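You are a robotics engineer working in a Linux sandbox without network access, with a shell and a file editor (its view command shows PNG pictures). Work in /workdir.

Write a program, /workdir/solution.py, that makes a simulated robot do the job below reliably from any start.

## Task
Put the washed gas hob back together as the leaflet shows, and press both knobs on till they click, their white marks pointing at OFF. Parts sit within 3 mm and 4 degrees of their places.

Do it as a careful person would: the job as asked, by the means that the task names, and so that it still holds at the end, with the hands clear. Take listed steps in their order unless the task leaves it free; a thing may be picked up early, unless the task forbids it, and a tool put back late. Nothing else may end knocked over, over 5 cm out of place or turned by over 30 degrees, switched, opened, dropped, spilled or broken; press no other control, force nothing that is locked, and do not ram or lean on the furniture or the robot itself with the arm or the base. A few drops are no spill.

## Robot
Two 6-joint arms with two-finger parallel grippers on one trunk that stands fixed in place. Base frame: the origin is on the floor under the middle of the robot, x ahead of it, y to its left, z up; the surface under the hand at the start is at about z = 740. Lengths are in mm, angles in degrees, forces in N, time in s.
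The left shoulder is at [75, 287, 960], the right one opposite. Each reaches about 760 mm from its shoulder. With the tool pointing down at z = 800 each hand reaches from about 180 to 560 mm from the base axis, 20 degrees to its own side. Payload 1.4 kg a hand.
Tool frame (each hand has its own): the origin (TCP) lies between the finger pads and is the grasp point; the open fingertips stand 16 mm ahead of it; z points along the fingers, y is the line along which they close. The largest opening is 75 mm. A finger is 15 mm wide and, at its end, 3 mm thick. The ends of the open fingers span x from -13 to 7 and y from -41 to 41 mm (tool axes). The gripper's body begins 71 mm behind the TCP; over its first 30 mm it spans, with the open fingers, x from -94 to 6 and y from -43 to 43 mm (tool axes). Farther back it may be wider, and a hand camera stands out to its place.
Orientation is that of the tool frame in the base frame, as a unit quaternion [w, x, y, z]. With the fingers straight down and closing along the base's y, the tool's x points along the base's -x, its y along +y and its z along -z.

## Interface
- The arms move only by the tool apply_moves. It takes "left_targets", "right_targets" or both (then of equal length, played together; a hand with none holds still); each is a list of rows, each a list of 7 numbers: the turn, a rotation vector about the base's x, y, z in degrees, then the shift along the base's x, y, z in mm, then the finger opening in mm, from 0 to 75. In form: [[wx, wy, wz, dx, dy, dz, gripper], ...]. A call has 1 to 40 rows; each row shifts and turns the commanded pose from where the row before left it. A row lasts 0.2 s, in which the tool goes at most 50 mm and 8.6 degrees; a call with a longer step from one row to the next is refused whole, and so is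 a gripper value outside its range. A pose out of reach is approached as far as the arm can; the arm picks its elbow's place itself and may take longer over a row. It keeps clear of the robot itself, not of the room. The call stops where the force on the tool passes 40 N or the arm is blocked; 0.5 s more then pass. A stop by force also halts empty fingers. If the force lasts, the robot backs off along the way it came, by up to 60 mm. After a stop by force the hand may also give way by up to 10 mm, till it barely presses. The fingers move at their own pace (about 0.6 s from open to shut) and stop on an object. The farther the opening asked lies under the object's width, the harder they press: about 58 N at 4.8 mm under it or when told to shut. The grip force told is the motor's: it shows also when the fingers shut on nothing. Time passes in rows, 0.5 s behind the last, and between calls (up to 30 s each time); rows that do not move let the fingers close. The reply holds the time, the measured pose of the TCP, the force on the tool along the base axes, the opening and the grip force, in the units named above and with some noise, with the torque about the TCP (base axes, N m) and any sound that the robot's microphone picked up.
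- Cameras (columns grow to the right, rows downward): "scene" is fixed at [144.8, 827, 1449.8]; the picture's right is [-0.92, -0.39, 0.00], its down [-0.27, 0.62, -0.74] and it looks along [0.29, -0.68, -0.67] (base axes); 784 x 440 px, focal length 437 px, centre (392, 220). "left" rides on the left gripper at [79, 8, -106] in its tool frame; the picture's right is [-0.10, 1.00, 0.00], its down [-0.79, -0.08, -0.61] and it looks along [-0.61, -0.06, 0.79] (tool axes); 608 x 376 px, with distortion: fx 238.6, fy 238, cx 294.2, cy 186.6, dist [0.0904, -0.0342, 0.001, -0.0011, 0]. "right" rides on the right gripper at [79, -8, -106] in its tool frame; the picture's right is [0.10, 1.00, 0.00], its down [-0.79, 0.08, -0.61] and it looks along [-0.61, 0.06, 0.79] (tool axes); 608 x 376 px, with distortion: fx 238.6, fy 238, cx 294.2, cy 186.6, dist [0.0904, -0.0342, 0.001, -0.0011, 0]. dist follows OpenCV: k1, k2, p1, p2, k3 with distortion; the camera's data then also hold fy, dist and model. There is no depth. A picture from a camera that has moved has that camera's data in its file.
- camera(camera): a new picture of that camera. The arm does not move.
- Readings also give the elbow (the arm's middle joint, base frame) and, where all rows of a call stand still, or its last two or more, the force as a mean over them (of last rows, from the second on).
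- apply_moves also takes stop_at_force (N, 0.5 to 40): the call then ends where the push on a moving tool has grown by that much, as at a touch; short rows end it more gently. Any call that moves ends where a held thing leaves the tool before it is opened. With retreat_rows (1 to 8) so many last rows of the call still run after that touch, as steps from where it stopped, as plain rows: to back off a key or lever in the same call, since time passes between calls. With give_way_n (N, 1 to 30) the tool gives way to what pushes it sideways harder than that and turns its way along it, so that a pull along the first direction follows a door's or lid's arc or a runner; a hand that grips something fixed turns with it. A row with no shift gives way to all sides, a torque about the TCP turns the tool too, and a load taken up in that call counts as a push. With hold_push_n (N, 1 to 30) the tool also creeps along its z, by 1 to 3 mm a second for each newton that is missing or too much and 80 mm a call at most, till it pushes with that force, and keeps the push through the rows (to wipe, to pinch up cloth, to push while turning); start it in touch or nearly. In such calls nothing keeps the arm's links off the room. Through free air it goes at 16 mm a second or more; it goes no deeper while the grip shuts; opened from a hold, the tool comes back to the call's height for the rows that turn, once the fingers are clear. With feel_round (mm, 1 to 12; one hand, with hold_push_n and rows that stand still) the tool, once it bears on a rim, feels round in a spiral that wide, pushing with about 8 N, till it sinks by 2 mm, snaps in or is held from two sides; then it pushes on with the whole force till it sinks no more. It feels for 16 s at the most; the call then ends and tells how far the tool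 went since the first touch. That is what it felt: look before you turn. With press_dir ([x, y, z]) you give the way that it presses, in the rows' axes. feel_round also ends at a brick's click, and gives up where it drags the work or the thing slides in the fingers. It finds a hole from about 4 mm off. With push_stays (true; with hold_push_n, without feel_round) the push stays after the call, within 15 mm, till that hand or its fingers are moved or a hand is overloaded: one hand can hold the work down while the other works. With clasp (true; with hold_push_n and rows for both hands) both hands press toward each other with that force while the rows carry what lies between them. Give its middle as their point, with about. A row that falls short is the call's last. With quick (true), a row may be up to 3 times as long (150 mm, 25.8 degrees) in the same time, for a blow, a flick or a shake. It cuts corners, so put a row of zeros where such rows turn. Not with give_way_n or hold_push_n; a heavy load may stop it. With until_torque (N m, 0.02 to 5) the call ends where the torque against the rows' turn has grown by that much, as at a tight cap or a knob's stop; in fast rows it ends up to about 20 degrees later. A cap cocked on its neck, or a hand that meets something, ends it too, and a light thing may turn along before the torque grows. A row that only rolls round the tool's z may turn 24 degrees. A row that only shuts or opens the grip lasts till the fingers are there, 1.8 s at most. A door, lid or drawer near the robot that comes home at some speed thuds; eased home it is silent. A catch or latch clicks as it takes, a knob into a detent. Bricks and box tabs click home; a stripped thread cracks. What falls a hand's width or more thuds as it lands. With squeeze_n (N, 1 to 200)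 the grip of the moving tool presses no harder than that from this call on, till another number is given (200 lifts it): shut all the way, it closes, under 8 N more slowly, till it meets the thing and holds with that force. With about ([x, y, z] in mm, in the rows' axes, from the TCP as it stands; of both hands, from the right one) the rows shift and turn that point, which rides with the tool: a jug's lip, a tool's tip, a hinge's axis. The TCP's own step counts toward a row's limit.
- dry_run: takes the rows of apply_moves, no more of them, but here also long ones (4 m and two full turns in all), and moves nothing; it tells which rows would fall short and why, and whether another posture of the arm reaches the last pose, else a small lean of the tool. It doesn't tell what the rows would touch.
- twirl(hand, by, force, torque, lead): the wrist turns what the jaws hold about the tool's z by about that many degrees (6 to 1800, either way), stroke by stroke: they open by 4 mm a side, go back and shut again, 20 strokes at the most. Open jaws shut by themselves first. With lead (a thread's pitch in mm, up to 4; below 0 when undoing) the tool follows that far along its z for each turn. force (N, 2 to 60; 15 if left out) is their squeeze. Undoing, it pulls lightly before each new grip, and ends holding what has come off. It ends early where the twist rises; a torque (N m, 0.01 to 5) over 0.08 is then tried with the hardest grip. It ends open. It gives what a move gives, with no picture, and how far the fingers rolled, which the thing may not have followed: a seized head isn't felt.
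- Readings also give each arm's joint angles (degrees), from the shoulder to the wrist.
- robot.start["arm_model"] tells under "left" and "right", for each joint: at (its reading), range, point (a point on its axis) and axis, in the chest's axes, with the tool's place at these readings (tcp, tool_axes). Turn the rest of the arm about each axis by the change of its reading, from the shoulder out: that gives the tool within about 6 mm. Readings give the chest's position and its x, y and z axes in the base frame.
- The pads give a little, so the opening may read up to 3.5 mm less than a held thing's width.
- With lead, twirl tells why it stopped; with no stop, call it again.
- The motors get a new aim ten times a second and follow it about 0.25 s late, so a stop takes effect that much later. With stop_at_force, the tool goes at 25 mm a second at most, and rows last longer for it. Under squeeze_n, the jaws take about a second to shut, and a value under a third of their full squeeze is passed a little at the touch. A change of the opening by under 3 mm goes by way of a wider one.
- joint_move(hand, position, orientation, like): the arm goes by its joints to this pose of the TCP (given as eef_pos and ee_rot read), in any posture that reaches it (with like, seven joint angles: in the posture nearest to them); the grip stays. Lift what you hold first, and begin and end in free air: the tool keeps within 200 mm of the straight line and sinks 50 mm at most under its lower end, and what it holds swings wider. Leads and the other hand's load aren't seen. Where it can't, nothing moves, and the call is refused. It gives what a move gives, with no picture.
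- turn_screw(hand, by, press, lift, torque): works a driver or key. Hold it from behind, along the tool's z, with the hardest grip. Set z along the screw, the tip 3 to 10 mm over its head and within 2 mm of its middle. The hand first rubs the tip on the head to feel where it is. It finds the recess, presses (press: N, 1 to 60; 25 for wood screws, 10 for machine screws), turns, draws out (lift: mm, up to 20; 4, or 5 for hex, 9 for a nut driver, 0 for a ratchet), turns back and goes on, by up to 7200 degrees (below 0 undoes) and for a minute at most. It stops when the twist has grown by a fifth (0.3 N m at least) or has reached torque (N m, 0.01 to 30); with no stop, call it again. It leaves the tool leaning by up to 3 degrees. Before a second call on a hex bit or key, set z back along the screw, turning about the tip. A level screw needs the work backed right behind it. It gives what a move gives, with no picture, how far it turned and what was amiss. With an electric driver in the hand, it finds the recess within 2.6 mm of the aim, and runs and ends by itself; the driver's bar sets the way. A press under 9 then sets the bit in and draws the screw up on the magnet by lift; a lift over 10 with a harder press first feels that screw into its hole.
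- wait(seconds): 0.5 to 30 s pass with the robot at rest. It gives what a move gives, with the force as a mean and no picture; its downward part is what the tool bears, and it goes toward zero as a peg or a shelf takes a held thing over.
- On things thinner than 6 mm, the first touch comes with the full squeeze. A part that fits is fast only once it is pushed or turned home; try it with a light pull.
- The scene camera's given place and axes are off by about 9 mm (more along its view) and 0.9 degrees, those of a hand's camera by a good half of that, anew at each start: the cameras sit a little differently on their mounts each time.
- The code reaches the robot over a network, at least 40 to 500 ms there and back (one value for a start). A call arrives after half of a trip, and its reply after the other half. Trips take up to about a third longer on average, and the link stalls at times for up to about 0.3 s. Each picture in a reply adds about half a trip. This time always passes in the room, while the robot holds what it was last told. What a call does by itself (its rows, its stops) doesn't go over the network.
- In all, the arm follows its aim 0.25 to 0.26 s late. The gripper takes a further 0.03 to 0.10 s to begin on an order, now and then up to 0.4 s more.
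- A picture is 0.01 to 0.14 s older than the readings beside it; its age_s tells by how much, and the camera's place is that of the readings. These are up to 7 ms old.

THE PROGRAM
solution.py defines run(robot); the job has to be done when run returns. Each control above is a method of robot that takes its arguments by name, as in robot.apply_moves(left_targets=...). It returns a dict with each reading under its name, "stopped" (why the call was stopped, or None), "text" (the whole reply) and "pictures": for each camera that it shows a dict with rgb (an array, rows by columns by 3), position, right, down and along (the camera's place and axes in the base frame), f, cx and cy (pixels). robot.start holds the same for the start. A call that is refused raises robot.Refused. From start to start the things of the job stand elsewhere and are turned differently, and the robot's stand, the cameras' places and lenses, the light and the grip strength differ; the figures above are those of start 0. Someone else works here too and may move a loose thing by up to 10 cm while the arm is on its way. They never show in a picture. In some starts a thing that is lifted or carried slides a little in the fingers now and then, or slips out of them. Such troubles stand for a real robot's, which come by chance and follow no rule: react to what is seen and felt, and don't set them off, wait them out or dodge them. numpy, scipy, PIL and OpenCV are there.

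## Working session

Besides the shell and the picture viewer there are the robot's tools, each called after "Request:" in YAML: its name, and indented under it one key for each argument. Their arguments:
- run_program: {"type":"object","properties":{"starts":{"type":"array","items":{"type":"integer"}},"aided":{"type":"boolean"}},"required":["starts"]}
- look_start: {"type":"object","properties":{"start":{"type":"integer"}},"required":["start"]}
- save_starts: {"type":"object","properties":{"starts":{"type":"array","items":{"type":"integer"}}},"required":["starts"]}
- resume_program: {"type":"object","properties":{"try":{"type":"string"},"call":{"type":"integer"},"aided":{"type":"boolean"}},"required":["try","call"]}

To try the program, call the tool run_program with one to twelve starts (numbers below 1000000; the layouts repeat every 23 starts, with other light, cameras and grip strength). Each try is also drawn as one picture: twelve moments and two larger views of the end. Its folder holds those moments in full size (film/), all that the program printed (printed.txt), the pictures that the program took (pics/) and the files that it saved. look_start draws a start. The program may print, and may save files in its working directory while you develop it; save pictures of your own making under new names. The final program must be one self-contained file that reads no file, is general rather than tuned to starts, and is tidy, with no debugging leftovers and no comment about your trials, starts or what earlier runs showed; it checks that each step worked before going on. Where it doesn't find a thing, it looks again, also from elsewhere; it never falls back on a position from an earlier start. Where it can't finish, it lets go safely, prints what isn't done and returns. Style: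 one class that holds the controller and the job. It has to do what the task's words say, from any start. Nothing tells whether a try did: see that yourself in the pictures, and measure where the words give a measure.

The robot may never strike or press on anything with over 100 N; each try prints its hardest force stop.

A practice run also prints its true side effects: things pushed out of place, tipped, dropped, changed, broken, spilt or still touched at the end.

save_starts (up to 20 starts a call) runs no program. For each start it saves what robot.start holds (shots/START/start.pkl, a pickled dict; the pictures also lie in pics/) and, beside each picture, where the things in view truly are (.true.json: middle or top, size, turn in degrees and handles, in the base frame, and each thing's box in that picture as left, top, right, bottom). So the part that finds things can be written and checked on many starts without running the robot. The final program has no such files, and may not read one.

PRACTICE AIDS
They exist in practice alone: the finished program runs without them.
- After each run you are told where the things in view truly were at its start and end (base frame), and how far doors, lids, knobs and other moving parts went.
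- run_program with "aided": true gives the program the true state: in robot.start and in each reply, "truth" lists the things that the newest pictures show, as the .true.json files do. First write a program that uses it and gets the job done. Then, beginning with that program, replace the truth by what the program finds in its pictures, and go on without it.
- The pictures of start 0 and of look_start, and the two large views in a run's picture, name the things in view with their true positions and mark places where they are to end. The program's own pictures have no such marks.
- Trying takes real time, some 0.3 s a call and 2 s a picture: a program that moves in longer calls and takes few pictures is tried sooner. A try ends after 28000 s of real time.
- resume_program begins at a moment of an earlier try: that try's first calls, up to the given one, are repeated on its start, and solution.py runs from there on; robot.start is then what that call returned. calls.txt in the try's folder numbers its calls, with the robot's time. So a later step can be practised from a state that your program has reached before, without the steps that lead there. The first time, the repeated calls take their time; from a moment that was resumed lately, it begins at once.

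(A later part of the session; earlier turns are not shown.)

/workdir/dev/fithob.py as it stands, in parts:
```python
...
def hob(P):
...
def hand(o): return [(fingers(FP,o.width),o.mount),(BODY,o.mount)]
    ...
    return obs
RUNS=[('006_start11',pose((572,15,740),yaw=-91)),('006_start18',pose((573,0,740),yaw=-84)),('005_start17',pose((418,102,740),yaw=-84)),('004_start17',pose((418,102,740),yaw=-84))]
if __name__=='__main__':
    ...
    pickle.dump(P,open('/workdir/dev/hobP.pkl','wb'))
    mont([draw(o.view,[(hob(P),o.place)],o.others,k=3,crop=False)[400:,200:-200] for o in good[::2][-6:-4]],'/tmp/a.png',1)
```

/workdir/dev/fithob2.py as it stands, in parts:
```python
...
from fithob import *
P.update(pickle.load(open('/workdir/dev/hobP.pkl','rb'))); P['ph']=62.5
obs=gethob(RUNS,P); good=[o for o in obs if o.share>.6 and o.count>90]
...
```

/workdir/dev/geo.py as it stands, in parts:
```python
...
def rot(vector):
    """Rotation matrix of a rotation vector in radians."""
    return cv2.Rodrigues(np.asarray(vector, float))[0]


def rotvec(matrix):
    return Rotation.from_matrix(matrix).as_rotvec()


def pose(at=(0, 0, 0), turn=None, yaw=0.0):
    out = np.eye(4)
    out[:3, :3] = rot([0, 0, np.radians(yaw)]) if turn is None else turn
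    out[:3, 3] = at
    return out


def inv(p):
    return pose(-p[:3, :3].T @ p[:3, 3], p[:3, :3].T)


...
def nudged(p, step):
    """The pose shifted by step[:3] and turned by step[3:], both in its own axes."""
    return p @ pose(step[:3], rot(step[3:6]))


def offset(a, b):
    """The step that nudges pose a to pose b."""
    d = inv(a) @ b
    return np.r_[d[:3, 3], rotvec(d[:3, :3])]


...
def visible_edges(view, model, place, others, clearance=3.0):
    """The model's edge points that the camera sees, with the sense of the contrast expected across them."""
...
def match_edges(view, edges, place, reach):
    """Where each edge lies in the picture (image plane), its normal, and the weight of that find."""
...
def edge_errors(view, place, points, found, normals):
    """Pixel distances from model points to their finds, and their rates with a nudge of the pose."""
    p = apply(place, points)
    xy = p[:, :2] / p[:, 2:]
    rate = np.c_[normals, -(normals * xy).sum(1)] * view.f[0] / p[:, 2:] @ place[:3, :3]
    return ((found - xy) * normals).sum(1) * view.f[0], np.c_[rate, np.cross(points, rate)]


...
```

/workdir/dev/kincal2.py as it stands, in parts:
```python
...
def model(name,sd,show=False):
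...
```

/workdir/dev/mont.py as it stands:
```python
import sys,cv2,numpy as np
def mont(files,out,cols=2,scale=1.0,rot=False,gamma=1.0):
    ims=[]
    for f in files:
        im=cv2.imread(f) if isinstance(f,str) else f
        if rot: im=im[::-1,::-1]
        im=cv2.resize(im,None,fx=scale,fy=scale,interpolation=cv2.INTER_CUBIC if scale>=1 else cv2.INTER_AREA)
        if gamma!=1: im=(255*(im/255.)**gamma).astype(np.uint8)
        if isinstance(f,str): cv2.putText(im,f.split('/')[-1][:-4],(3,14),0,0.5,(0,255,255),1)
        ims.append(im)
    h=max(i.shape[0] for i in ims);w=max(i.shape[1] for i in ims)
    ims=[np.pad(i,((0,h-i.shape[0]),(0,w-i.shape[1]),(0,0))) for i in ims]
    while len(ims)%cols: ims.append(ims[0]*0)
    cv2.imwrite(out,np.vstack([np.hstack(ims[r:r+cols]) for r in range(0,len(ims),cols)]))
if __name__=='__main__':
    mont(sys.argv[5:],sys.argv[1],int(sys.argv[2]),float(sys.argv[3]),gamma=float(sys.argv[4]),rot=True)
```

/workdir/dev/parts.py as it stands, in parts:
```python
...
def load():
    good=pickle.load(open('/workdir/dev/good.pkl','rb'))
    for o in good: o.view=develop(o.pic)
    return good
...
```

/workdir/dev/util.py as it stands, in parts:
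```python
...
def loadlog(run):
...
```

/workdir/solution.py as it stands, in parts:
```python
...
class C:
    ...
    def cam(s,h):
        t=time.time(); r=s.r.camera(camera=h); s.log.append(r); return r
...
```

```bash
cd /workdir; cat > /tmp/t.py <<'E'
import sys; sys.path.insert(0,'/workdir/dev')
from kincal2 import *
for run,h,a,G in S:
    M=np.array([offset(inv(G[0].tool)@G[0].cam,inv(o.tool)@o.cam) for o in G]); M-=np.median(M,0); n=np.linalg.norm(M[:,:3],axis=1); print(run,h,np.sort(n)[::-1][:8], np.median(n))
    M0=nudged(inv(G[0].tool)@G[0].cam,np.median([offset(inv(G[0].tool)@G[0].cam,inv(o.tool)@o.cam) for o in G],0))
    for o in G:
        t=o.cam@inv(M0); o.q=a.ik(t[:3,3],t[:3,:3],o.q)[0]; p,R,_,_=a.fk(o.q); o.fix=inv(pose(p,R))@t
b={**base,'hob':[6,6,6,.5,.5,1.]}
model('base',b,True)
model('base+len',{**b,'len':[2,2,3,1]},['len','scale','hob','off','sag'])
E
python3 /tmp/t.py
```

```text
006_start11 left [2.5  1.92 0.49 0.45 0.44 0.42 0.39 0.39] 0.31525138291853516
006_start11 right [1.52 1.18 1.14 0.89 0.89 0.87 0.8  0.71] 0.3897851302735945
006_start18 left [0.76 0.56 0.54 0.41 0.39 0.38 0.36 0.35] 0.29085760646928716
006_start18 right [1.46 1.27 1.03 1.   0.76 0.67 0.66 0.66] 0.4760141234717474
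== base
006_start11 left med 2.1 n>40: 2 mad [0.37 0.46 0.34 0.08 0.11 0.04] off[-1.97  0.13  0.51  3.6  -3.12  0.81] sag[ 0.    0.04 -0.17  0.82  0.31  0.  ] back[-0.16 -0.06 -0.02  0.04 -0.05  0.  ] gb[0.   0.   0.   0.1  0.23 0.  ] mount[-0.08 -0.25 -1.98 -0.59  0.04  0.02] hob[ -2.76 -12.13  -0.67  -0.32  -0.11   0.7 ] scale[-1.36]
006_start11 right med 1.9 n>40: 2 mad [0.56 0.22 0.32 0.07 0.15 0.05] off[ 0.19  0.73  0.06 -3.42 -0.5  -3.86] sag[0.   0.02 0.05 0.42 0.86 0.  ] back[-0.15 -0.02 -0.01  0.   -0.07 -0.02] gb[0.   0.   0.   0.15 0.17 0.  ] mount[ 0.28  0.47 -2.88 -0.45 -0.07 -0.35] hob[ -1.78   4.83 -12.1   -0.82  -0.14   0.3 ] scale[-1.57]
006_start18 left med 1.4 n>40: 0 mad [0.47 0.37 0.44 0.08 0.11 0.04] off[ 0.26 -0.01  0.55 -2.45  0.55 -2.45] sag[ 0.    0.03  0.04  0.53  0.57 -0.  ] back[-0.13 -0.04 -0.04  0.   -0.07 -0.  ] gb[ 0.   -0.    0.    0.1   0.23 -0.  ] mount[-0.23  0.35 -2.36 -0.39 -0.03  0.2 ] hob[ 0.41  1.89 -8.38 -0.56 -0.04 -0.2 ] scale[-1.57]
006_start18 right med 1.8 n>40: 2 mad [0.41 0.28 0.35 0.08 0.18 0.06] off[-0.66  1.19 -0.32  3.04  0.03  1.97] sag[ 0.    0.02 -0.02  0.52  0.85  0.  ] back[-0.17 -0.04 -0.01 -0.01 -0.08 -0.01] gb[ 0.    0.   -0.    0.16  0.14  0.  ] mount[ 0.24  1.04 -2.4  -0.42  0.1  -0.06] hob[  2.11 -12.56  -8.14  -0.96  -0.11  -0.84] scale[-1.37]
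== base+len
006_start11 left med 1.7 n>40: 2 mad [0.4  0.39 0.41 0.06 0.06 0.04] off[-1.94  0.02  0.52  3.74 -3.09  0.77] sag[ 0.    0.06 -0.18  0.62 -0.05  0.  ] hob[ -3.25 -12.95   1.24  -0.44  -0.08   0.68] scale[-1.42] len[-0.04  0.04 -3.36  0.09]
006_start11 right med 1.2 n>40: 2 mad [0.45 0.21 0.32 0.04 0.12 0.06] off[ 0.17  0.31  0.32 -3.21 -0.48 -3.94] sag[ 0.    0.04  0.01  0.15  0.19 -0.  ] hob[-0.11  2.28 -7.43 -0.84 -0.17  0.31] scale[-1.96] len[-0.86 -0.48 -5.59  0.2 ]
006_start18 left med 0.7 n>40: 0 mad [0.29 0.25 0.25 0.03 0.07 0.02] off[ 0.33 -0.03  0.63 -2.31  0.62 -2.55] sag[ 0.    0.05  0.01  0.24 -0.12 -0.  ] hob[-0.97  0.37 -5.96 -0.67  0.01 -0.25] scale[-1.81] len[-0.55 -0.1  -5.06  0.42]
006_start18 right med 1.4 n>40: 2 mad [0.34 0.27 0.35 0.06 0.08 0.04] off[-0.66  0.7  -0.18  3.37  0.04  1.89] sag[ 0.    0.04 -0.05  0.2   0.22  0.  ] hob[  1.87 -11.92  -4.02  -1.04  -0.15  -0.81] scale[-1.15] len[ 1.16  1.13 -5.06 -0.08]
```

```bash
cd /workdir; cat > /tmp/t.py <<'E'
import sys; sys.path.insert(0,'/workdir/dev')
from parts import *
np.set_printoptions(linewidth=200,suppress=True,precision=4)
good=load(); HP=pickle.load(open('/workdir/dev/hobP.pkl','rb')); HM=hob(HP)
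for run in('006_start11','006_start18','005_start17'):
  for h in('left','right'):
    G=[o for o in good if o.run==run and o.hand==h and o.count>150]
    if len(G)<4: continue
    H=np.eye(5)*1e-3;g=np.zeros(5)
    for o in G:
        e=visible_edges(o.view,HM,o.place,hand(o)); found,n,w=match_edges(o.view,e,o.place,2); err,J=edge_errors(o.view,o.place,e.points,found,n)
        r2=(found**2).sum(1); rad=(found*n).sum(1)*238
        D=np.c_[rad,n[:,0],n[:,1],rad*r2,rad*r2*r2]; w=w/(1+(err/.6)**2)**2; J=np.c_[J,e.sense]
        A=J.T@(J*w[:,None])+np.eye(7)*1e-6;B=J.T@(D*w[:,None]);b=J.T@(w*err)
        H+=D.T@(D*w[:,None])-B.T@np.linalg.solve(A,B); g+=D.T@(w*err)-B.T@np.linalg.solve(A,b)
    print(run,h,len(G),np.linalg.solve(H,g),'+-',np.sqrt(np.diag(np.linalg.inv(H)))*.4,'f only',round(g[0]/H[0,0],4))
E
python3 /tmp/t.py
```

```text
006_start11 left 24 [-0.0001 -0.1925 -0.2328  0.0003 -0.    ] +- [0.0006 0.0738 0.2059 0.0007 0.0004] f only 0.0003
006_start11 right 34 [ 0.0007 -0.1493  0.1462  0.0011 -0.0003] +- [0.0005 0.065  0.1881 0.0005 0.0002] f only 0.0001
006_start18 left 29 [ 0.0004 -0.1243 -0.2385 -0.0008  0.0006] +- [0.0006 0.0893 0.2604 0.0008 0.0005] f only 0.0006
006_start18 right 34 [ 0.0007 -0.1376 -0.0243  0.0009 -0.0003] +- [0.0005 0.0574 0.1555 0.0005 0.0002] f only 0.0006
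005_start17 right 7 [ 0.0006 -0.1959  0.2646  0.0018 -0.0011] +- [0.0011 0.1592 0.5029 0.0012 0.0006] f only 0.0006
```

```bash
cd /workdir
cat > dev/arm.py <<'E'
from geo import *
# ---------------------------------------------------------------- the arms

DOWN = np.diag([-1.0, 1.0, -1.0])
SHOULDER_OFFSET, UPPER_ARM, FOREARM, FOREARM_CRANK, WRIST = 20.0, 264.0, 252.2, np.radians(13.76), 74.0
WRIST_TO_TCP = np.array([44.0, 0.0, 167.0])
JOINT_LOW, JOINT_HIGH = np.radians([[-100, -30, 14, -88, -88, -118], [100, 118, 168, 88, 88, 118]])


def facing(azimuth, tilt=0.0, roll=0.0):
    """The tool's axes: pointing down, then rolled sideways, tilted forward and swung to the azimuth."""
    a, t, r = np.radians([azimuth, tilt, roll])
    return rot([0, 0, a]) @ rot([r, 0, 0]) @ rot([0, -t, 0]) @ DOWN


def forward(shoulder, q):
    """The tool's pose at joint angles q (swing, shoulder, elbow, pitch, roll, twist)."""
    bends = np.array([q[1], q[1] + q[2] - FOREARM_CRANK, q[1] + q[2] + q[3]])
    links = np.array([UPPER_ARM, FOREARM, WRIST])
    swing = rot([0, 0, q[0]])
    axes = swing @ rot([0, bends[2] - np.pi, 0]) @ rot([q[4], 0, 0]) @ rot([0, 0, q[5]]) @ DOWN
    wrist = swing @ [SHOULDER_OFFSET + links @ np.sin(bends), 0, links @ np.cos(bends)]
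    return pose(shoulder + wrist + axes @ WRIST_TO_TCP, axes)


def inverse(shoulder, tool):
    """The joint angles for a pose of the tool; beyond reach, the elbow's falls under its range."""
    x, y, z = tool[:3, 3] - tool[:3, :3] @ WRIST_TO_TCP - shoulder
    swing = np.arctan2(y, x)
    m = rot([0, 0, -swing]) @ tool[:3, :3] @ DOWN
    pitch = np.pi + np.arctan2(m[0, 2], m[2, 2])
    out, up = np.hypot(x, y) - SHOULDER_OFFSET - WRIST * np.sin(pitch), z - WRIST * np.cos(pitch)
    cosine = (out * out + up * up - UPPER_ARM ** 2 - FOREARM ** 2) / (2 * UPPER_ARM * FOREARM)
    bend = np.arccos(np.clip(cosine, -1, 1))
    lift = np.arctan2(out, up) - np.arctan2(FOREARM * np.sin(bend), UPPER_ARM + FOREARM * np.cos(bend))
    elbow = bend + FOREARM_CRANK - max(cosine - 1, 0)
    return np.array([swing, lift, elbow, pitch - lift - elbow, -np.arcsin(m[1, 2]), np.arctan2(m[1, 0], m[1, 1])])
E
cat > solution.py <<'E'
import sys,pickle; sys.path.insert(0,'/workdir/dev')
from arm import *
def run(robot):
    h='left'; sh=np.array([60,300,960.]); rd=lambda r:pose(r[h+'_eef_pos'],Rotation.from_quat(np.roll(r[h+'_ee_rot'],-1)).as_matrix())
    S=SimpleNamespace(cmd=rd(robot.start),log=[])
    def go(T,still=1,**k):
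        w=np.degrees(rotvec(T[:3,:3]@S.cmd[:3,:3].T)); d=T[:3,3]-S.cmd[:3,3]; n=int(max(np.linalg.norm(d)/35,np.linalg.norm(w)/7))+1
        r=robot.apply_moves(left_targets=[[*map(float,w/n),*map(float,d/n),75]]*n+[[0]*6+[75]]*still,**k); S.cmd=T
        S.log.append((T,rd(r),r)); return r
    robot.apply_moves(right_targets=[[0,0,0,0,-30,0,75]]*4)
    for p,t in(((620,100,900),40),((430,150,900),10)):
        T=pose(p,facing(-15,t)); go(T); q=inverse(sh,T)
        for k in range(3): go(T)
        for step in [1]*1+[.2]*5+[-.2]*14+[.4]*7+[-.1]*2+[-1.5]+[-.1]*5:
            q=q+np.radians(step)*np.array([1,1,-1,1,1,1]); go(forward(sh,q))
    rng=np.random.default_rng(1)
    for i in range(30):
        t=rng.uniform(5,45); T=pose((400+t*5+rng.uniform(-60,10),rng.uniform(100,350),rng.uniform(870,930)),facing(rng.uniform(-30,10),t)); go(T,2)
    pickle.dump(S.log,open('log.pkl','wb'))
E
cat > /tmp/t.py <<'E'
import sys; sys.path.insert(0,'/workdir/dev')
from util import *
from arm import *
np.set_printoptions(linewidth=200,suppress=True,precision=2)
A=loadlog('006_start11')
for h,sg in(('left',1),('right',-1)):
    sh=np.array([60,300*sg,960.]); L=[o for o in A if o.hand==h]
    D=np.array([np.degrees(inverse(sh,o.tool)-(o.q-[0,0,0,0,np.pi/2,0])*[-sg,1,1,1,-sg,sg]) for o in L]); print(D.mean(0),D.std(0),abs(forward(sh,inverse(sh,L[3].tool))-L[3].tool).max())
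    M=np.array([offset(inv(L[0].tool)@L[0].cam,inv(o.tool)@o.cam) for o in L]); print(nudged(inv(L[0].tool)@L[0].cam,np.median(M,0)).round(4)[:3].tolist(),M.std(0)*[1,1,1,57,57,57])
E
python3 /tmp/t.py
```

```text
[-0.01 -0.06 -0.06  0.13 -7.72 -0.01] [ 0.03  0.08  0.15  0.11 23.62  0.05] 1.1368683772161603e-13
[[-0.0972, -0.7862, -0.6102, 79.3516], [0.9953, -0.0764, -0.0601, 8.0144], [0.0006, -0.6132, 0.7899, -106.4891]] [0.32 0.74 0.25 0.2  0.07 0.12]
[-0.   -0.06 -0.04  0.11 -4.87 -0.01] [ 0.03  0.07  0.12  0.1  22.84  0.06] 5.684341886080802e-14
[[0.0977, -0.7866, -0.6096, 79.7791], [0.9952, 0.0778, 0.0591, -8.1111], [0.0009, -0.6125, 0.7905, -106.8687]] [0.43 0.37 0.17 0.07 0.05 0.04]
```

Request:
run_program:
  starts: [21]
  aided: true

```text
start 21: the program ran to its end; ended at 147 s after 109 calls; force stops 0; side effects: none; picture: runs/007_start21/film.png
truly, at the start (base frame, mm): gas hob middle [658.0, 2.0, 776.0], turned -89.0 degrees; drip ring middle [432.0, 414.0, 748.0], turned -73.0 degrees; large burner crown middle [424.0, -235.0, 749.0], turned -92.0 degrees; large burner cap middle [449.0, 202.0, 748.0], turned -81.0 degrees; pan support middle [641.0, 328.0, 765.0], turned 61.0 degrees; knob bezel middle [430.0, 67.0, 744.0], turned -129.0 degrees; drip ring middle [541.0, -367.0, 748.0], turned -82.0 degrees; small burner crown middle [463.0, 293.0, 749.0], turned 97.0 degrees; small burner cap middle [489.0, -122.0, 748.0], turned -96.0 degrees; pan support middle [718.0, -318.0, 765.0], turned -21.0 degrees; knob bezel middle [402.0, -58.0, 744.0], turned 108.0 degrees; hob knob middle [467.0, -30.0, 755.0], turned -96.0 degrees; hob knob middle [579.0, -261.0, 755.0], turned -135.0 degrees
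truly, at the end (base frame, mm): gas hob middle [658.0, 2.0, 776.0], turned -89.0 degrees; drip ring middle [432.0, 414.0, 748.0], turned -73.0 degrees; large burner crown middle [424.0, -235.0, 749.0], turned -92.0 degrees; large burner cap middle [449.0, 202.0, 748.0], turned -81.0 degrees; pan support middle [641.0, 328.0, 765.0], turned 61.0 degrees; knob bezel middle [430.0, 67.0, 744.0], turned -129.0 degrees; drip ring middle [541.0, -367.0, 748.0], turned -82.0 degrees; small burner crown middle [463.0, 293.0, 749.0], turned 97.0 degrees; small burner cap middle [489.0, -122.0, 748.0], turned -96.0 degrees; pan support middle [718.0, -318.0, 765.0], turned -21.0 degrees; knob bezel middle [402.0, -58.0, 744.0], turned 108.0 degrees; hob knob middle [467.0, -30.0, 755.0], turned -96.0 degrees; hob knob middle [579.0, -261.0, 755.0], turned -135.0 degrees
```

```bash
cd /workdir; cat > /tmp/t.py <<'E'
import sys; sys.path.insert(0,'/workdir/dev')
from util import *
from arm import *
np.set_printoptions(linewidth=200,suppress=True,precision=2)
L=pickle.load(open('runs/007_start21/log.pkl','rb')); sh=np.array([60,300,960.])
C=np.degrees([inverse(sh,l[0]) for l in L]); Q=np.degrees([inverse(sh,l[1]) for l in L]); J=np.array([l[2]['left_joint angles'] for l in L])[:,[0,1,3,4,5,6]]
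J=(J-[0,0,0,0,90,0])*[-1,1,1,1,1,1]; J[:,4]*=np.sign((J[:,4]*Q[:,4]).sum())
W,Hh=520,240; ims=[]
for j in range(6):
    im=np.full((Hh,W,3),255,'u1')
    for k,(a,b) in enumerate(((0,39),(39,78))):
        for arr,col in((C,(0,0,0)),(Q,(0,0,255)),(J,(255,0,0))):
            y=arr[a:b,j]-C[a,j]; pts=np.c_[np.arange(b-a)*6.5+k*260+5,Hh/2-y*40].astype('i4'); cv2.polylines(im,[pts],False,col,1,cv2.LINE_AA)
    cv2.putText(im,f'joint {j} (40px/deg)',(5,15),0,.5,(0,0,0)); ims.append(im)
mont(ims,'/tmp/a.png',3)
d=np.diff(C,axis=0)[78:]; E=(C-Q)[79:]
for j in range(6): print(j,'up',E[d[:,j]>2,j].mean().round(2),E[d[:,j]>2,j].std().round(2),'down',E[d[:,j]<-2,j].mean().round(2),E[d[:,j]<-2,j].std().round(2))
print('still noise',np.array([offset(L[2][1],L[k][1])*[1,1,1,57,57,57] for k in(0,1,3)]))
E
python3 /tmp/t.py
```

```text
0 up 0.39 0.14 down -0.19 0.16
1 up 0.65 0.17 down -0.72 0.54
2 up 0.19 0.61 down -0.71 0.38
3 up 0.6 0.33 down -0.52 0.33
4 up 0.34 0.11 down -0.65 0.15
5 up 0.41 0.14 down -0.43 0.21
still noise [[ 0.18  0.17 -0.02  0.    0.    0.  ]
 [ 0.09  0.07 -0.08  0.    0.    0.  ]
 [-0.02 -0.1   0.02  0.    0.    0.  ]]
```

View /tmp/a.png

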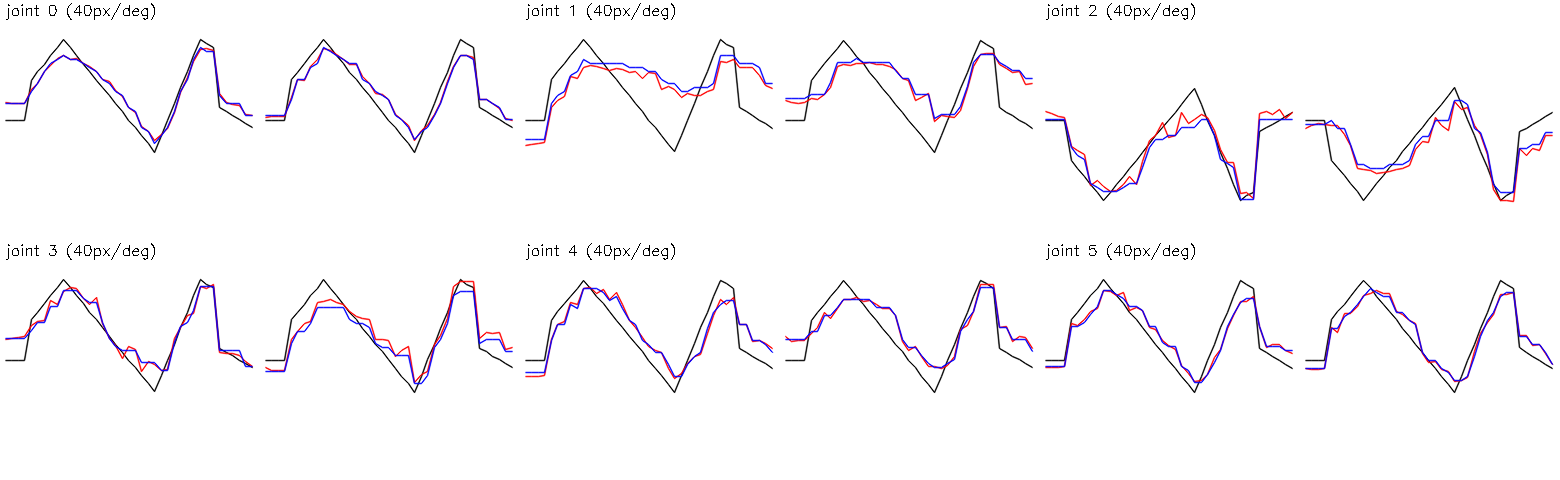

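```bash
cd /workdir; ls; ls dev runs; cat dev/geo.py
```

```text
dev
pics
runs
shots
solution.py
start0
dev:
__pycache__
arm.py
fitfinger.py
fitfinger2.py
fithob.py
fithob2.py
geo.py
good.pkl
hobP.pkl
kin.py
kincal.py
kincal2.py
mont.py
parts.py
partsP.pkl
util.py

runs:
002_start1
004_start17
005_start17
006_start11
006_start18
007_start21
from types import SimpleNamespace

import cv2
import numpy as np
from scipy.spatial import ConvexHull
from scipy.spatial.transform import Rotation

# ---------------------------------------------------------------- poses (4 x 4 matrices, mm)


def unit(v):
    return v / np.maximum(np.linalg.norm(v, axis=-1, keepdims=True), 1e-12)


def rot(vector):
    """Rotation matrix of a rotation vector in radians."""
    return cv2.Rodrigues(np.asarray(vector, float))[0]


def rotvec(matrix):
    return Rotation.from_matrix(matrix).as_rotvec()


def pose(at=(0, 0, 0), turn=None, yaw=0.0):
    out = np.eye(4)
    out[:3, :3] = rot([0, 0, np.radians(yaw)]) if turn is None else turn
    out[:3, 3] = at
    return out


def inv(p):
    return pose(-p[:3, :3].T @ p[:3, 3], p[:3, :3].T)


def apply(p, points):
    return np.asarray(points, float) @ p[:3, :3].T + p[:3, 3]


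def nudged(p, step):
    """The pose shifted by step[:3] and turned by step[3:], both in its own axes."""
    return p @ pose(step[:3], rot(step[3:6]))


def offset(a, b):
    """The step that nudges pose a to pose b."""
    d = inv(a) @ b
    return np.r_[d[:3, 3], rotvec(d[:3, :3])]


def yaw_of(p):
    return np.degrees(np.arctan2(p[1, 0] - p[0, 1], p[0, 0] + p[1, 1]))


def lean_of(p):
    return np.degrees(np.arccos(np.clip(p[2, 2], -1, 1)))


def wrap(angle, period=360.0):
    return (angle + period / 2) % period - period / 2


def spread(mm, degrees):
    """Information matrix of a pose with these standard deviations along and about its axes."""
    return np.diag(1 / np.r_[np.ones(3) * mm, np.radians(np.ones(3) * degrees)] ** 2)


# ---------------------------------------------------------------- solid models

BLACK, BRASS, METAL, PLATE, WHITE, HAND, NOTHING = range(7)
SHADE = np.array([0, 1, 2, 2, 3, 0, 2])      # the surfaces ranked by brightness


def lathe(tone, profile, at=(0, 0), faint=()):
    """A turned body. The (r, z) profile runs counter-clockwise; faint corners show no edge."""
    return SimpleNamespace(tone=tone, profile=np.array(profile, float), at=np.array(at, float), faint=faint)


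def hull(tone, corners, pitch=3.0):
    """A convex body around these corners."""
    return SimpleNamespace(tone=tone, corners=np.array(corners, float), pitch=pitch)


def box(tone, xs, ys, zs, yaw=0.0, pitch=3.0):
    return hull(tone, apply(pose(yaw=yaw), [(x, y, z) for x in xs for y in ys for z in zs]), pitch)


def solid(*bodies):
    """Joins bodies to a model: faces to cast rays on, and points with tangents along its edges."""
    cones, planes, points, tangents = [], [], [], []
    for body in bodies:
        if hasattr(body, "profile"):
            for i, (r, z) in enumerate(body.profile):
                if r > 0 and i not in body.faint:
                    a = np.linspace(0, 2 * np.pi, int(16 + 1.5 * r + .01), endpoint=False) + .1
                    points.append(np.c_[body.at[0] + r * np.cos(a), body.at[1] + r * np.sin(a), z + 0 * a])
                    tangents.append(np.c_[-np.sin(a), np.cos(a), 0 * a])
            cones += [[*body.at, *a, *b, body.tone] for a, b in zip(body.profile, body.profile[1:])]
            continue
        shell = ConvexHull(body.corners)
        planes.append((np.unique(shell.equations.round(6), axis=0), body.tone))
        edges = {tuple(sorted(set(shell.simplices[i]) & set(shell.simplices[j])))
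                 for i, near in enumerate(shell.neighbors) for j in near
                 if shell.equations[i, :3] @ shell.equations[j, :3] < .999}
        for a, b in (body.corners[list(e)] for e in sorted(edges)):
            count = int(np.linalg.norm(b - a) / body.pitch + .51)
            points.append(a + (b - a) * (np.arange(count)[:, None] + .5) / max(count, 1))
            tangents.append(np.tile(unit(b - a), (count, 1)))
    points = np.vstack(points)
    centre = (points.min(0) + points.max(0)) / 2
    return SimpleNamespace(cones=np.array(cones).reshape(-1, 7), planes=planes, points=points, centre=centre,
                           tangents=np.vstack(tangents), radius=np.linalg.norm(points - centre, axis=1).max() + 3)


def edges_of(model, eye):
    """Points and tangents of the model's edges and of its outlines as seen from eye."""
    points, tangents = [model.points], [model.tangents]
    for x, y, r0, z0, r1, z1, _ in model.cones[model.cones[:, 5] - model.cones[:, 3] > 2.2]:
        cosine = (r0 + (r1 - r0) * (eye[2] - z0) / (z1 - z0)) / np.hypot(eye[0] - x, eye[1] - y)
        if abs(cosine) < 1:
            count = int((z1 - z0) / 1.5 + .01)
            share = (np.arange(count)[:, None] + .5) / count
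            for a in np.arctan2(eye[1] - y, eye[0] - x) + np.arccos(cosine) * np.array([-1, 1]):
                low = np.array([x + r0 * np.cos(a), y + r0 * np.sin(a), z0])
                high = np.array([x + r1 * np.cos(a), y + r1 * np.sin(a), z1])
                points.append(low + share * (high - low))
                tangents.append(np.tile(unit(high - low), (count, 1)))
    return np.vstack(points), np.vstack(tangents)


def cast(model, eye, rays):
    """For each ray from eye: how many ray lengths away it meets the model, and the tone there."""
    depth, tone = np.full(len(rays), np.inf), np.full(len(rays), NOTHING)
    near = np.linalg.norm(np.cross(unit(rays), model.centre - eye), axis=1) < model.radius
    if not near.any():
        return depth, tone
    rays, hits, tones = rays[near], [], []
    with np.errstate(divide="ignore", invalid="ignore"):
        if len(model.cones):
            x, y, r0, z0, r1, z1, cone_tones = model.cones.T
            dx, dy, dz = rays.T[:, :, None]
            ex, ey, ez = eye[0] - x, eye[1] - y, eye[2] - z0
            flat = z1 == z0
            slope = (r1 - r0) / np.where(flat, 1, z1 - z0)
            r = r0 + slope * ez
            a, b = dx * dx + dy * dy - (slope * dz) ** 2, dx * ex + dy * ey - slope * dz * r
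            root = np.sqrt(b * b - a * (ex * ex + ey * ey - r * r))
            t = np.where(flat, -ez / dz, (-b - np.sign(z1 - z0) * root) / a)
            share = np.where(flat, (np.hypot(ex + t * dx, ey + t * dy) - r0) / (r1 - r0), (ez + t * dz) / (z1 - z0))
            hits.append(np.where((t > 0) & (share >= 0) & (share <= 1), t, np.inf))
            tones += list(cone_tones)
        for planes, plane_tone in model.planes:
            rate = rays @ planes[:, :3].T
            t = -(planes[:, :3] @ eye + planes[:, 3]) / rate
            enter, leave = np.where(rate < 0, t, -np.inf).max(1), np.where(rate >= 0, t, np.inf).min(1)
            hits.append(np.where((enter < leave) & (enter > 0), enter, np.inf)[:, None])
            tones.append(plane_tone)
    hits = np.hstack(hits)
    depth[near] = hits.min(1)
    tone[near] = np.where(np.isfinite(depth[near]), np.array(tones, int)[hits.argmin(1)], NOTHING)
    return depth, tone


def cast_all(things, xy):
    """Depth and tone at these image-plane points; things are (model, pose in the camera) pairs."""
    rays = np.c_[xy, np.ones(len(xy))]
    depth, tone = np.full(len(xy), np.inf), np.full(len(xy), NOTHING)
    for model, place in things:
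        d, t = cast(model, inv(place)[:3, 3], rays @ place[:3, :3])
        tone, depth = np.where(d < depth, t, tone), np.minimum(d, depth)
    return depth, tone


# ---------------------------------------------------------------- fitting models to pictures


def develop(picture):
    """A picture made ready for measuring: grey and blue planes, and the lens."""
    rgb = cv2.GaussianBlur(np.asarray(picture["rgb"], np.float32), (0, 0), .6)
    rgb *= 140 / np.maximum(np.percentile(rgb[:len(rgb) // 2], 75, axis=(0, 1)), 20).astype(np.float32)
    return SimpleNamespace(rgb=rgb, grey=rgb @ np.float32([.3, .5, .2]), blue=rgb[..., 2].copy(),
                           f=np.array([picture["f"], picture.get("fy", picture["f"])]),
                           centre=np.array([picture["cx"], picture["cy"]]), dist=picture.get("dist", np.zeros(5)))


def pixels(view, xy):
    """Pixel places of image-plane points (x / z, y / z)."""
    k1, k2, p1, p2, k3 = view.dist
    x, y = xy[..., 0], xy[..., 1]
    r2 = np.minimum(x * x + y * y, 2.6)
    scale = 1 + r2 * (k1 + r2 * (k2 + r2 * k3))
    bent = np.stack([x * scale + 2 * p1 * x * y + p2 * (r2 + 2 * x * x),
                     y * scale + 2 * p2 * x * y + p1 * (r2 + 2 * y * y)], -1)
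    return bent * view.f + view.centre


def in_frame(view, uv, margin=3):
    return ((uv > margin) & (uv < np.array(view.grey.shape[::-1]) - 1 - margin)).all(-1)


def sample(plane, uv):
    return cv2.remap(plane, uv.astype(np.float32), None, cv2.INTER_LINEAR, borderMode=cv2.BORDER_REPLICATE)


def flatten(place, points, tangents):
    """Image-plane places and normals of edge points, and their depths."""
    p, t = apply(place, points), tangents @ place[:3, :3].T
    xy = p[:, :2] / np.maximum(p[:, 2:], 1)
    along = unit(t[:, :2] - xy * t[:, 2:])
    return xy, np.c_[-along[:, 1], along[:, 0]], p[:, 2]


def visible_edges(view, model, place, others, clearance=3.0):
    """The model's edge points that the camera sees, with the sense of the contrast expected across them."""
    points, tangents = edges_of(model, inv(place)[:3, 3])
    xy, normals, z = flatten(place, points, tangents)
    index = np.flatnonzero((z > 20) & in_frame(view, pixels(view, xy)))
    xy, normals, z = xy[index], normals[index] / view.f[0], z[index]
    sides = np.vstack([xy - .7 * normals, xy + .7 * normals])
    depth, tone = (a.reshape(2, -1) for a in cast_all([(model, place), *others], sides))
    own = cast_all([(model, place)], np.vstack([xy, sides]))[0].reshape(3, -1)
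    wide = np.vstack([xy - clearance * normals, xy + clearance * normals])
    cover = cast_all(others, wide)[0].reshape(2, -1)
    sense = np.sign(SHADE[tone[1]] - SHADE[tone[0]])
    keep = (own[0] > z - .8) & (np.abs(own[1:] - z).min(0) < 4 + z / 40) & (cover.min(0) > z - 2)
    keep &= (depth.max(0) > z - 4) & (SHADE[tone].max(0) > 0)
    index = index[keep]
    return SimpleNamespace(index=index, points=points[index], tangents=tangents[index], sense=sense[keep],
                           brass=((tone == BRASS).any(0) & (SHADE[tone].min(0) > 0))[keep],
                           black=(SHADE[tone].min(0) == 0)[keep])


def edge_profiles(view, edges, place, reach):
    """The contrast in the expected sense along each edge point's normal, at half-pixel steps."""
    xy, normals, _ = flatten(place, edges.points, edges.tangents)
    steps = np.arange(-2 * reach - 2, 2 * reach + 3) / 2
    uv = pixels(view, xy[:, None] + normals[:, None] * steps[:, None] / view.f[0])
    values = np.where(edges.brass[:, None], sample(view.blue, uv), sample(view.grey, uv))
    slope = (values[:, 2:] - values[:, :-2]) * in_frame(view, uv[:, 1:-1], 0)
    return xy, normals, steps[1:-1], np.where(edges.sense[:, None] == 0, np.abs(slope), slope * edges.sense[:, None])


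def match_edges(view, edges, place, reach):
    """Where each edge lies in the picture (image plane), its normal, and the weight of that find."""
    xy, normals, steps, slope = edge_profiles(view, edges, place, reach)
    left, mid, right = slope[:, :-2], slope[:, 1:-1], slope[:, 2:]
    merit = np.where((mid >= left) & (mid > right) & (mid > 2.5), np.sqrt(np.abs(mid)), 0)
    merit *= np.exp(-.5 * (steps[1:-1] / (.7 * reach)) ** 2)
    best = np.arange(len(xy)), merit.argmax(1)
    bend = np.minimum(left[best] - 2 * mid[best] + right[best], -1e-6)
    shift = steps[1:-1][best[1]] + np.clip(.25 * (left[best] - right[best]) / bend, -.5, .5)
    weight = (merit[best] > 0) * np.clip(mid[best] / 14, 0, 1) * np.where(edges.sense == 0, .6, 1)
    return xy + normals * shift[:, None] / view.f[0], normals, weight


def edge_errors(view, place, points, found, normals):
    """Pixel distances from model points to their finds, and their rates with a nudge of the pose."""
    p = apply(place, points)
    xy = p[:, :2] / p[:, 2:]
    rate = np.c_[normals, -(normals * xy).sum(1)] * view.f[0] / p[:, 2:] @ place[:3, :3]
    return ((found - xy) * normals).sum(1) * view.f[0], np.c_[rate, np.cross(points, rate)]


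def fit(view, model, place, prior, others=(), reaches=(8, 5, 3, 2, 2), start=None):
    """Fits the model's pose in the camera to the picture's edges, held to `place` by the information `prior`.

    Gives the pose, the information that the picture adds, and the share and count of edge points that agree.
    """
    now = place if start is None else start
    failed = SimpleNamespace(place=now, info=np.zeros((6, 6)), share=0.0, count=0, seen=0)
    for reach in reaches:
        edges = visible_edges(view, model, now, others)
        if len(edges.points) < 8:
            return failed
        found, normals, weight = match_edges(view, edges, now, reach)
        swell = 0.0     # blur moves every dark-to-light edge a little toward one side
        for scale in np.array([.6, .4, .3, .25]) * reach:
            error, rate = edge_errors(view, now, edges.points, found, normals)
            error, rate = error - swell * edges.sense, np.c_[rate, edges.sense]
            w = weight / (1 + (error / scale) ** 2) ** 2 * .25 / scale ** 2
            info = rate.T @ (rate * w[:, None])
            info[6, 6] += 25
            pull = rate.T @ (w * error) + np.r_[prior @ offset(now, place), -25 * swell]
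            step = np.linalg.solve(info + np.pad(prior, (0, 1)), pull)
            now, swell = nudged(now, step), swell + step[6]
    agree = (np.abs(error) < 1) & (weight > .15)
    sure = np.where(edges.sense == 0, .4, 1)
    return SimpleNamespace(place=now, info=info[:6, :6] - np.outer(info[6, :6], info[6, :6]) / info[6, 6],
                           share=(agree * sure).sum() / sure.sum(), count=agree.sum(), seen=len(agree))
```

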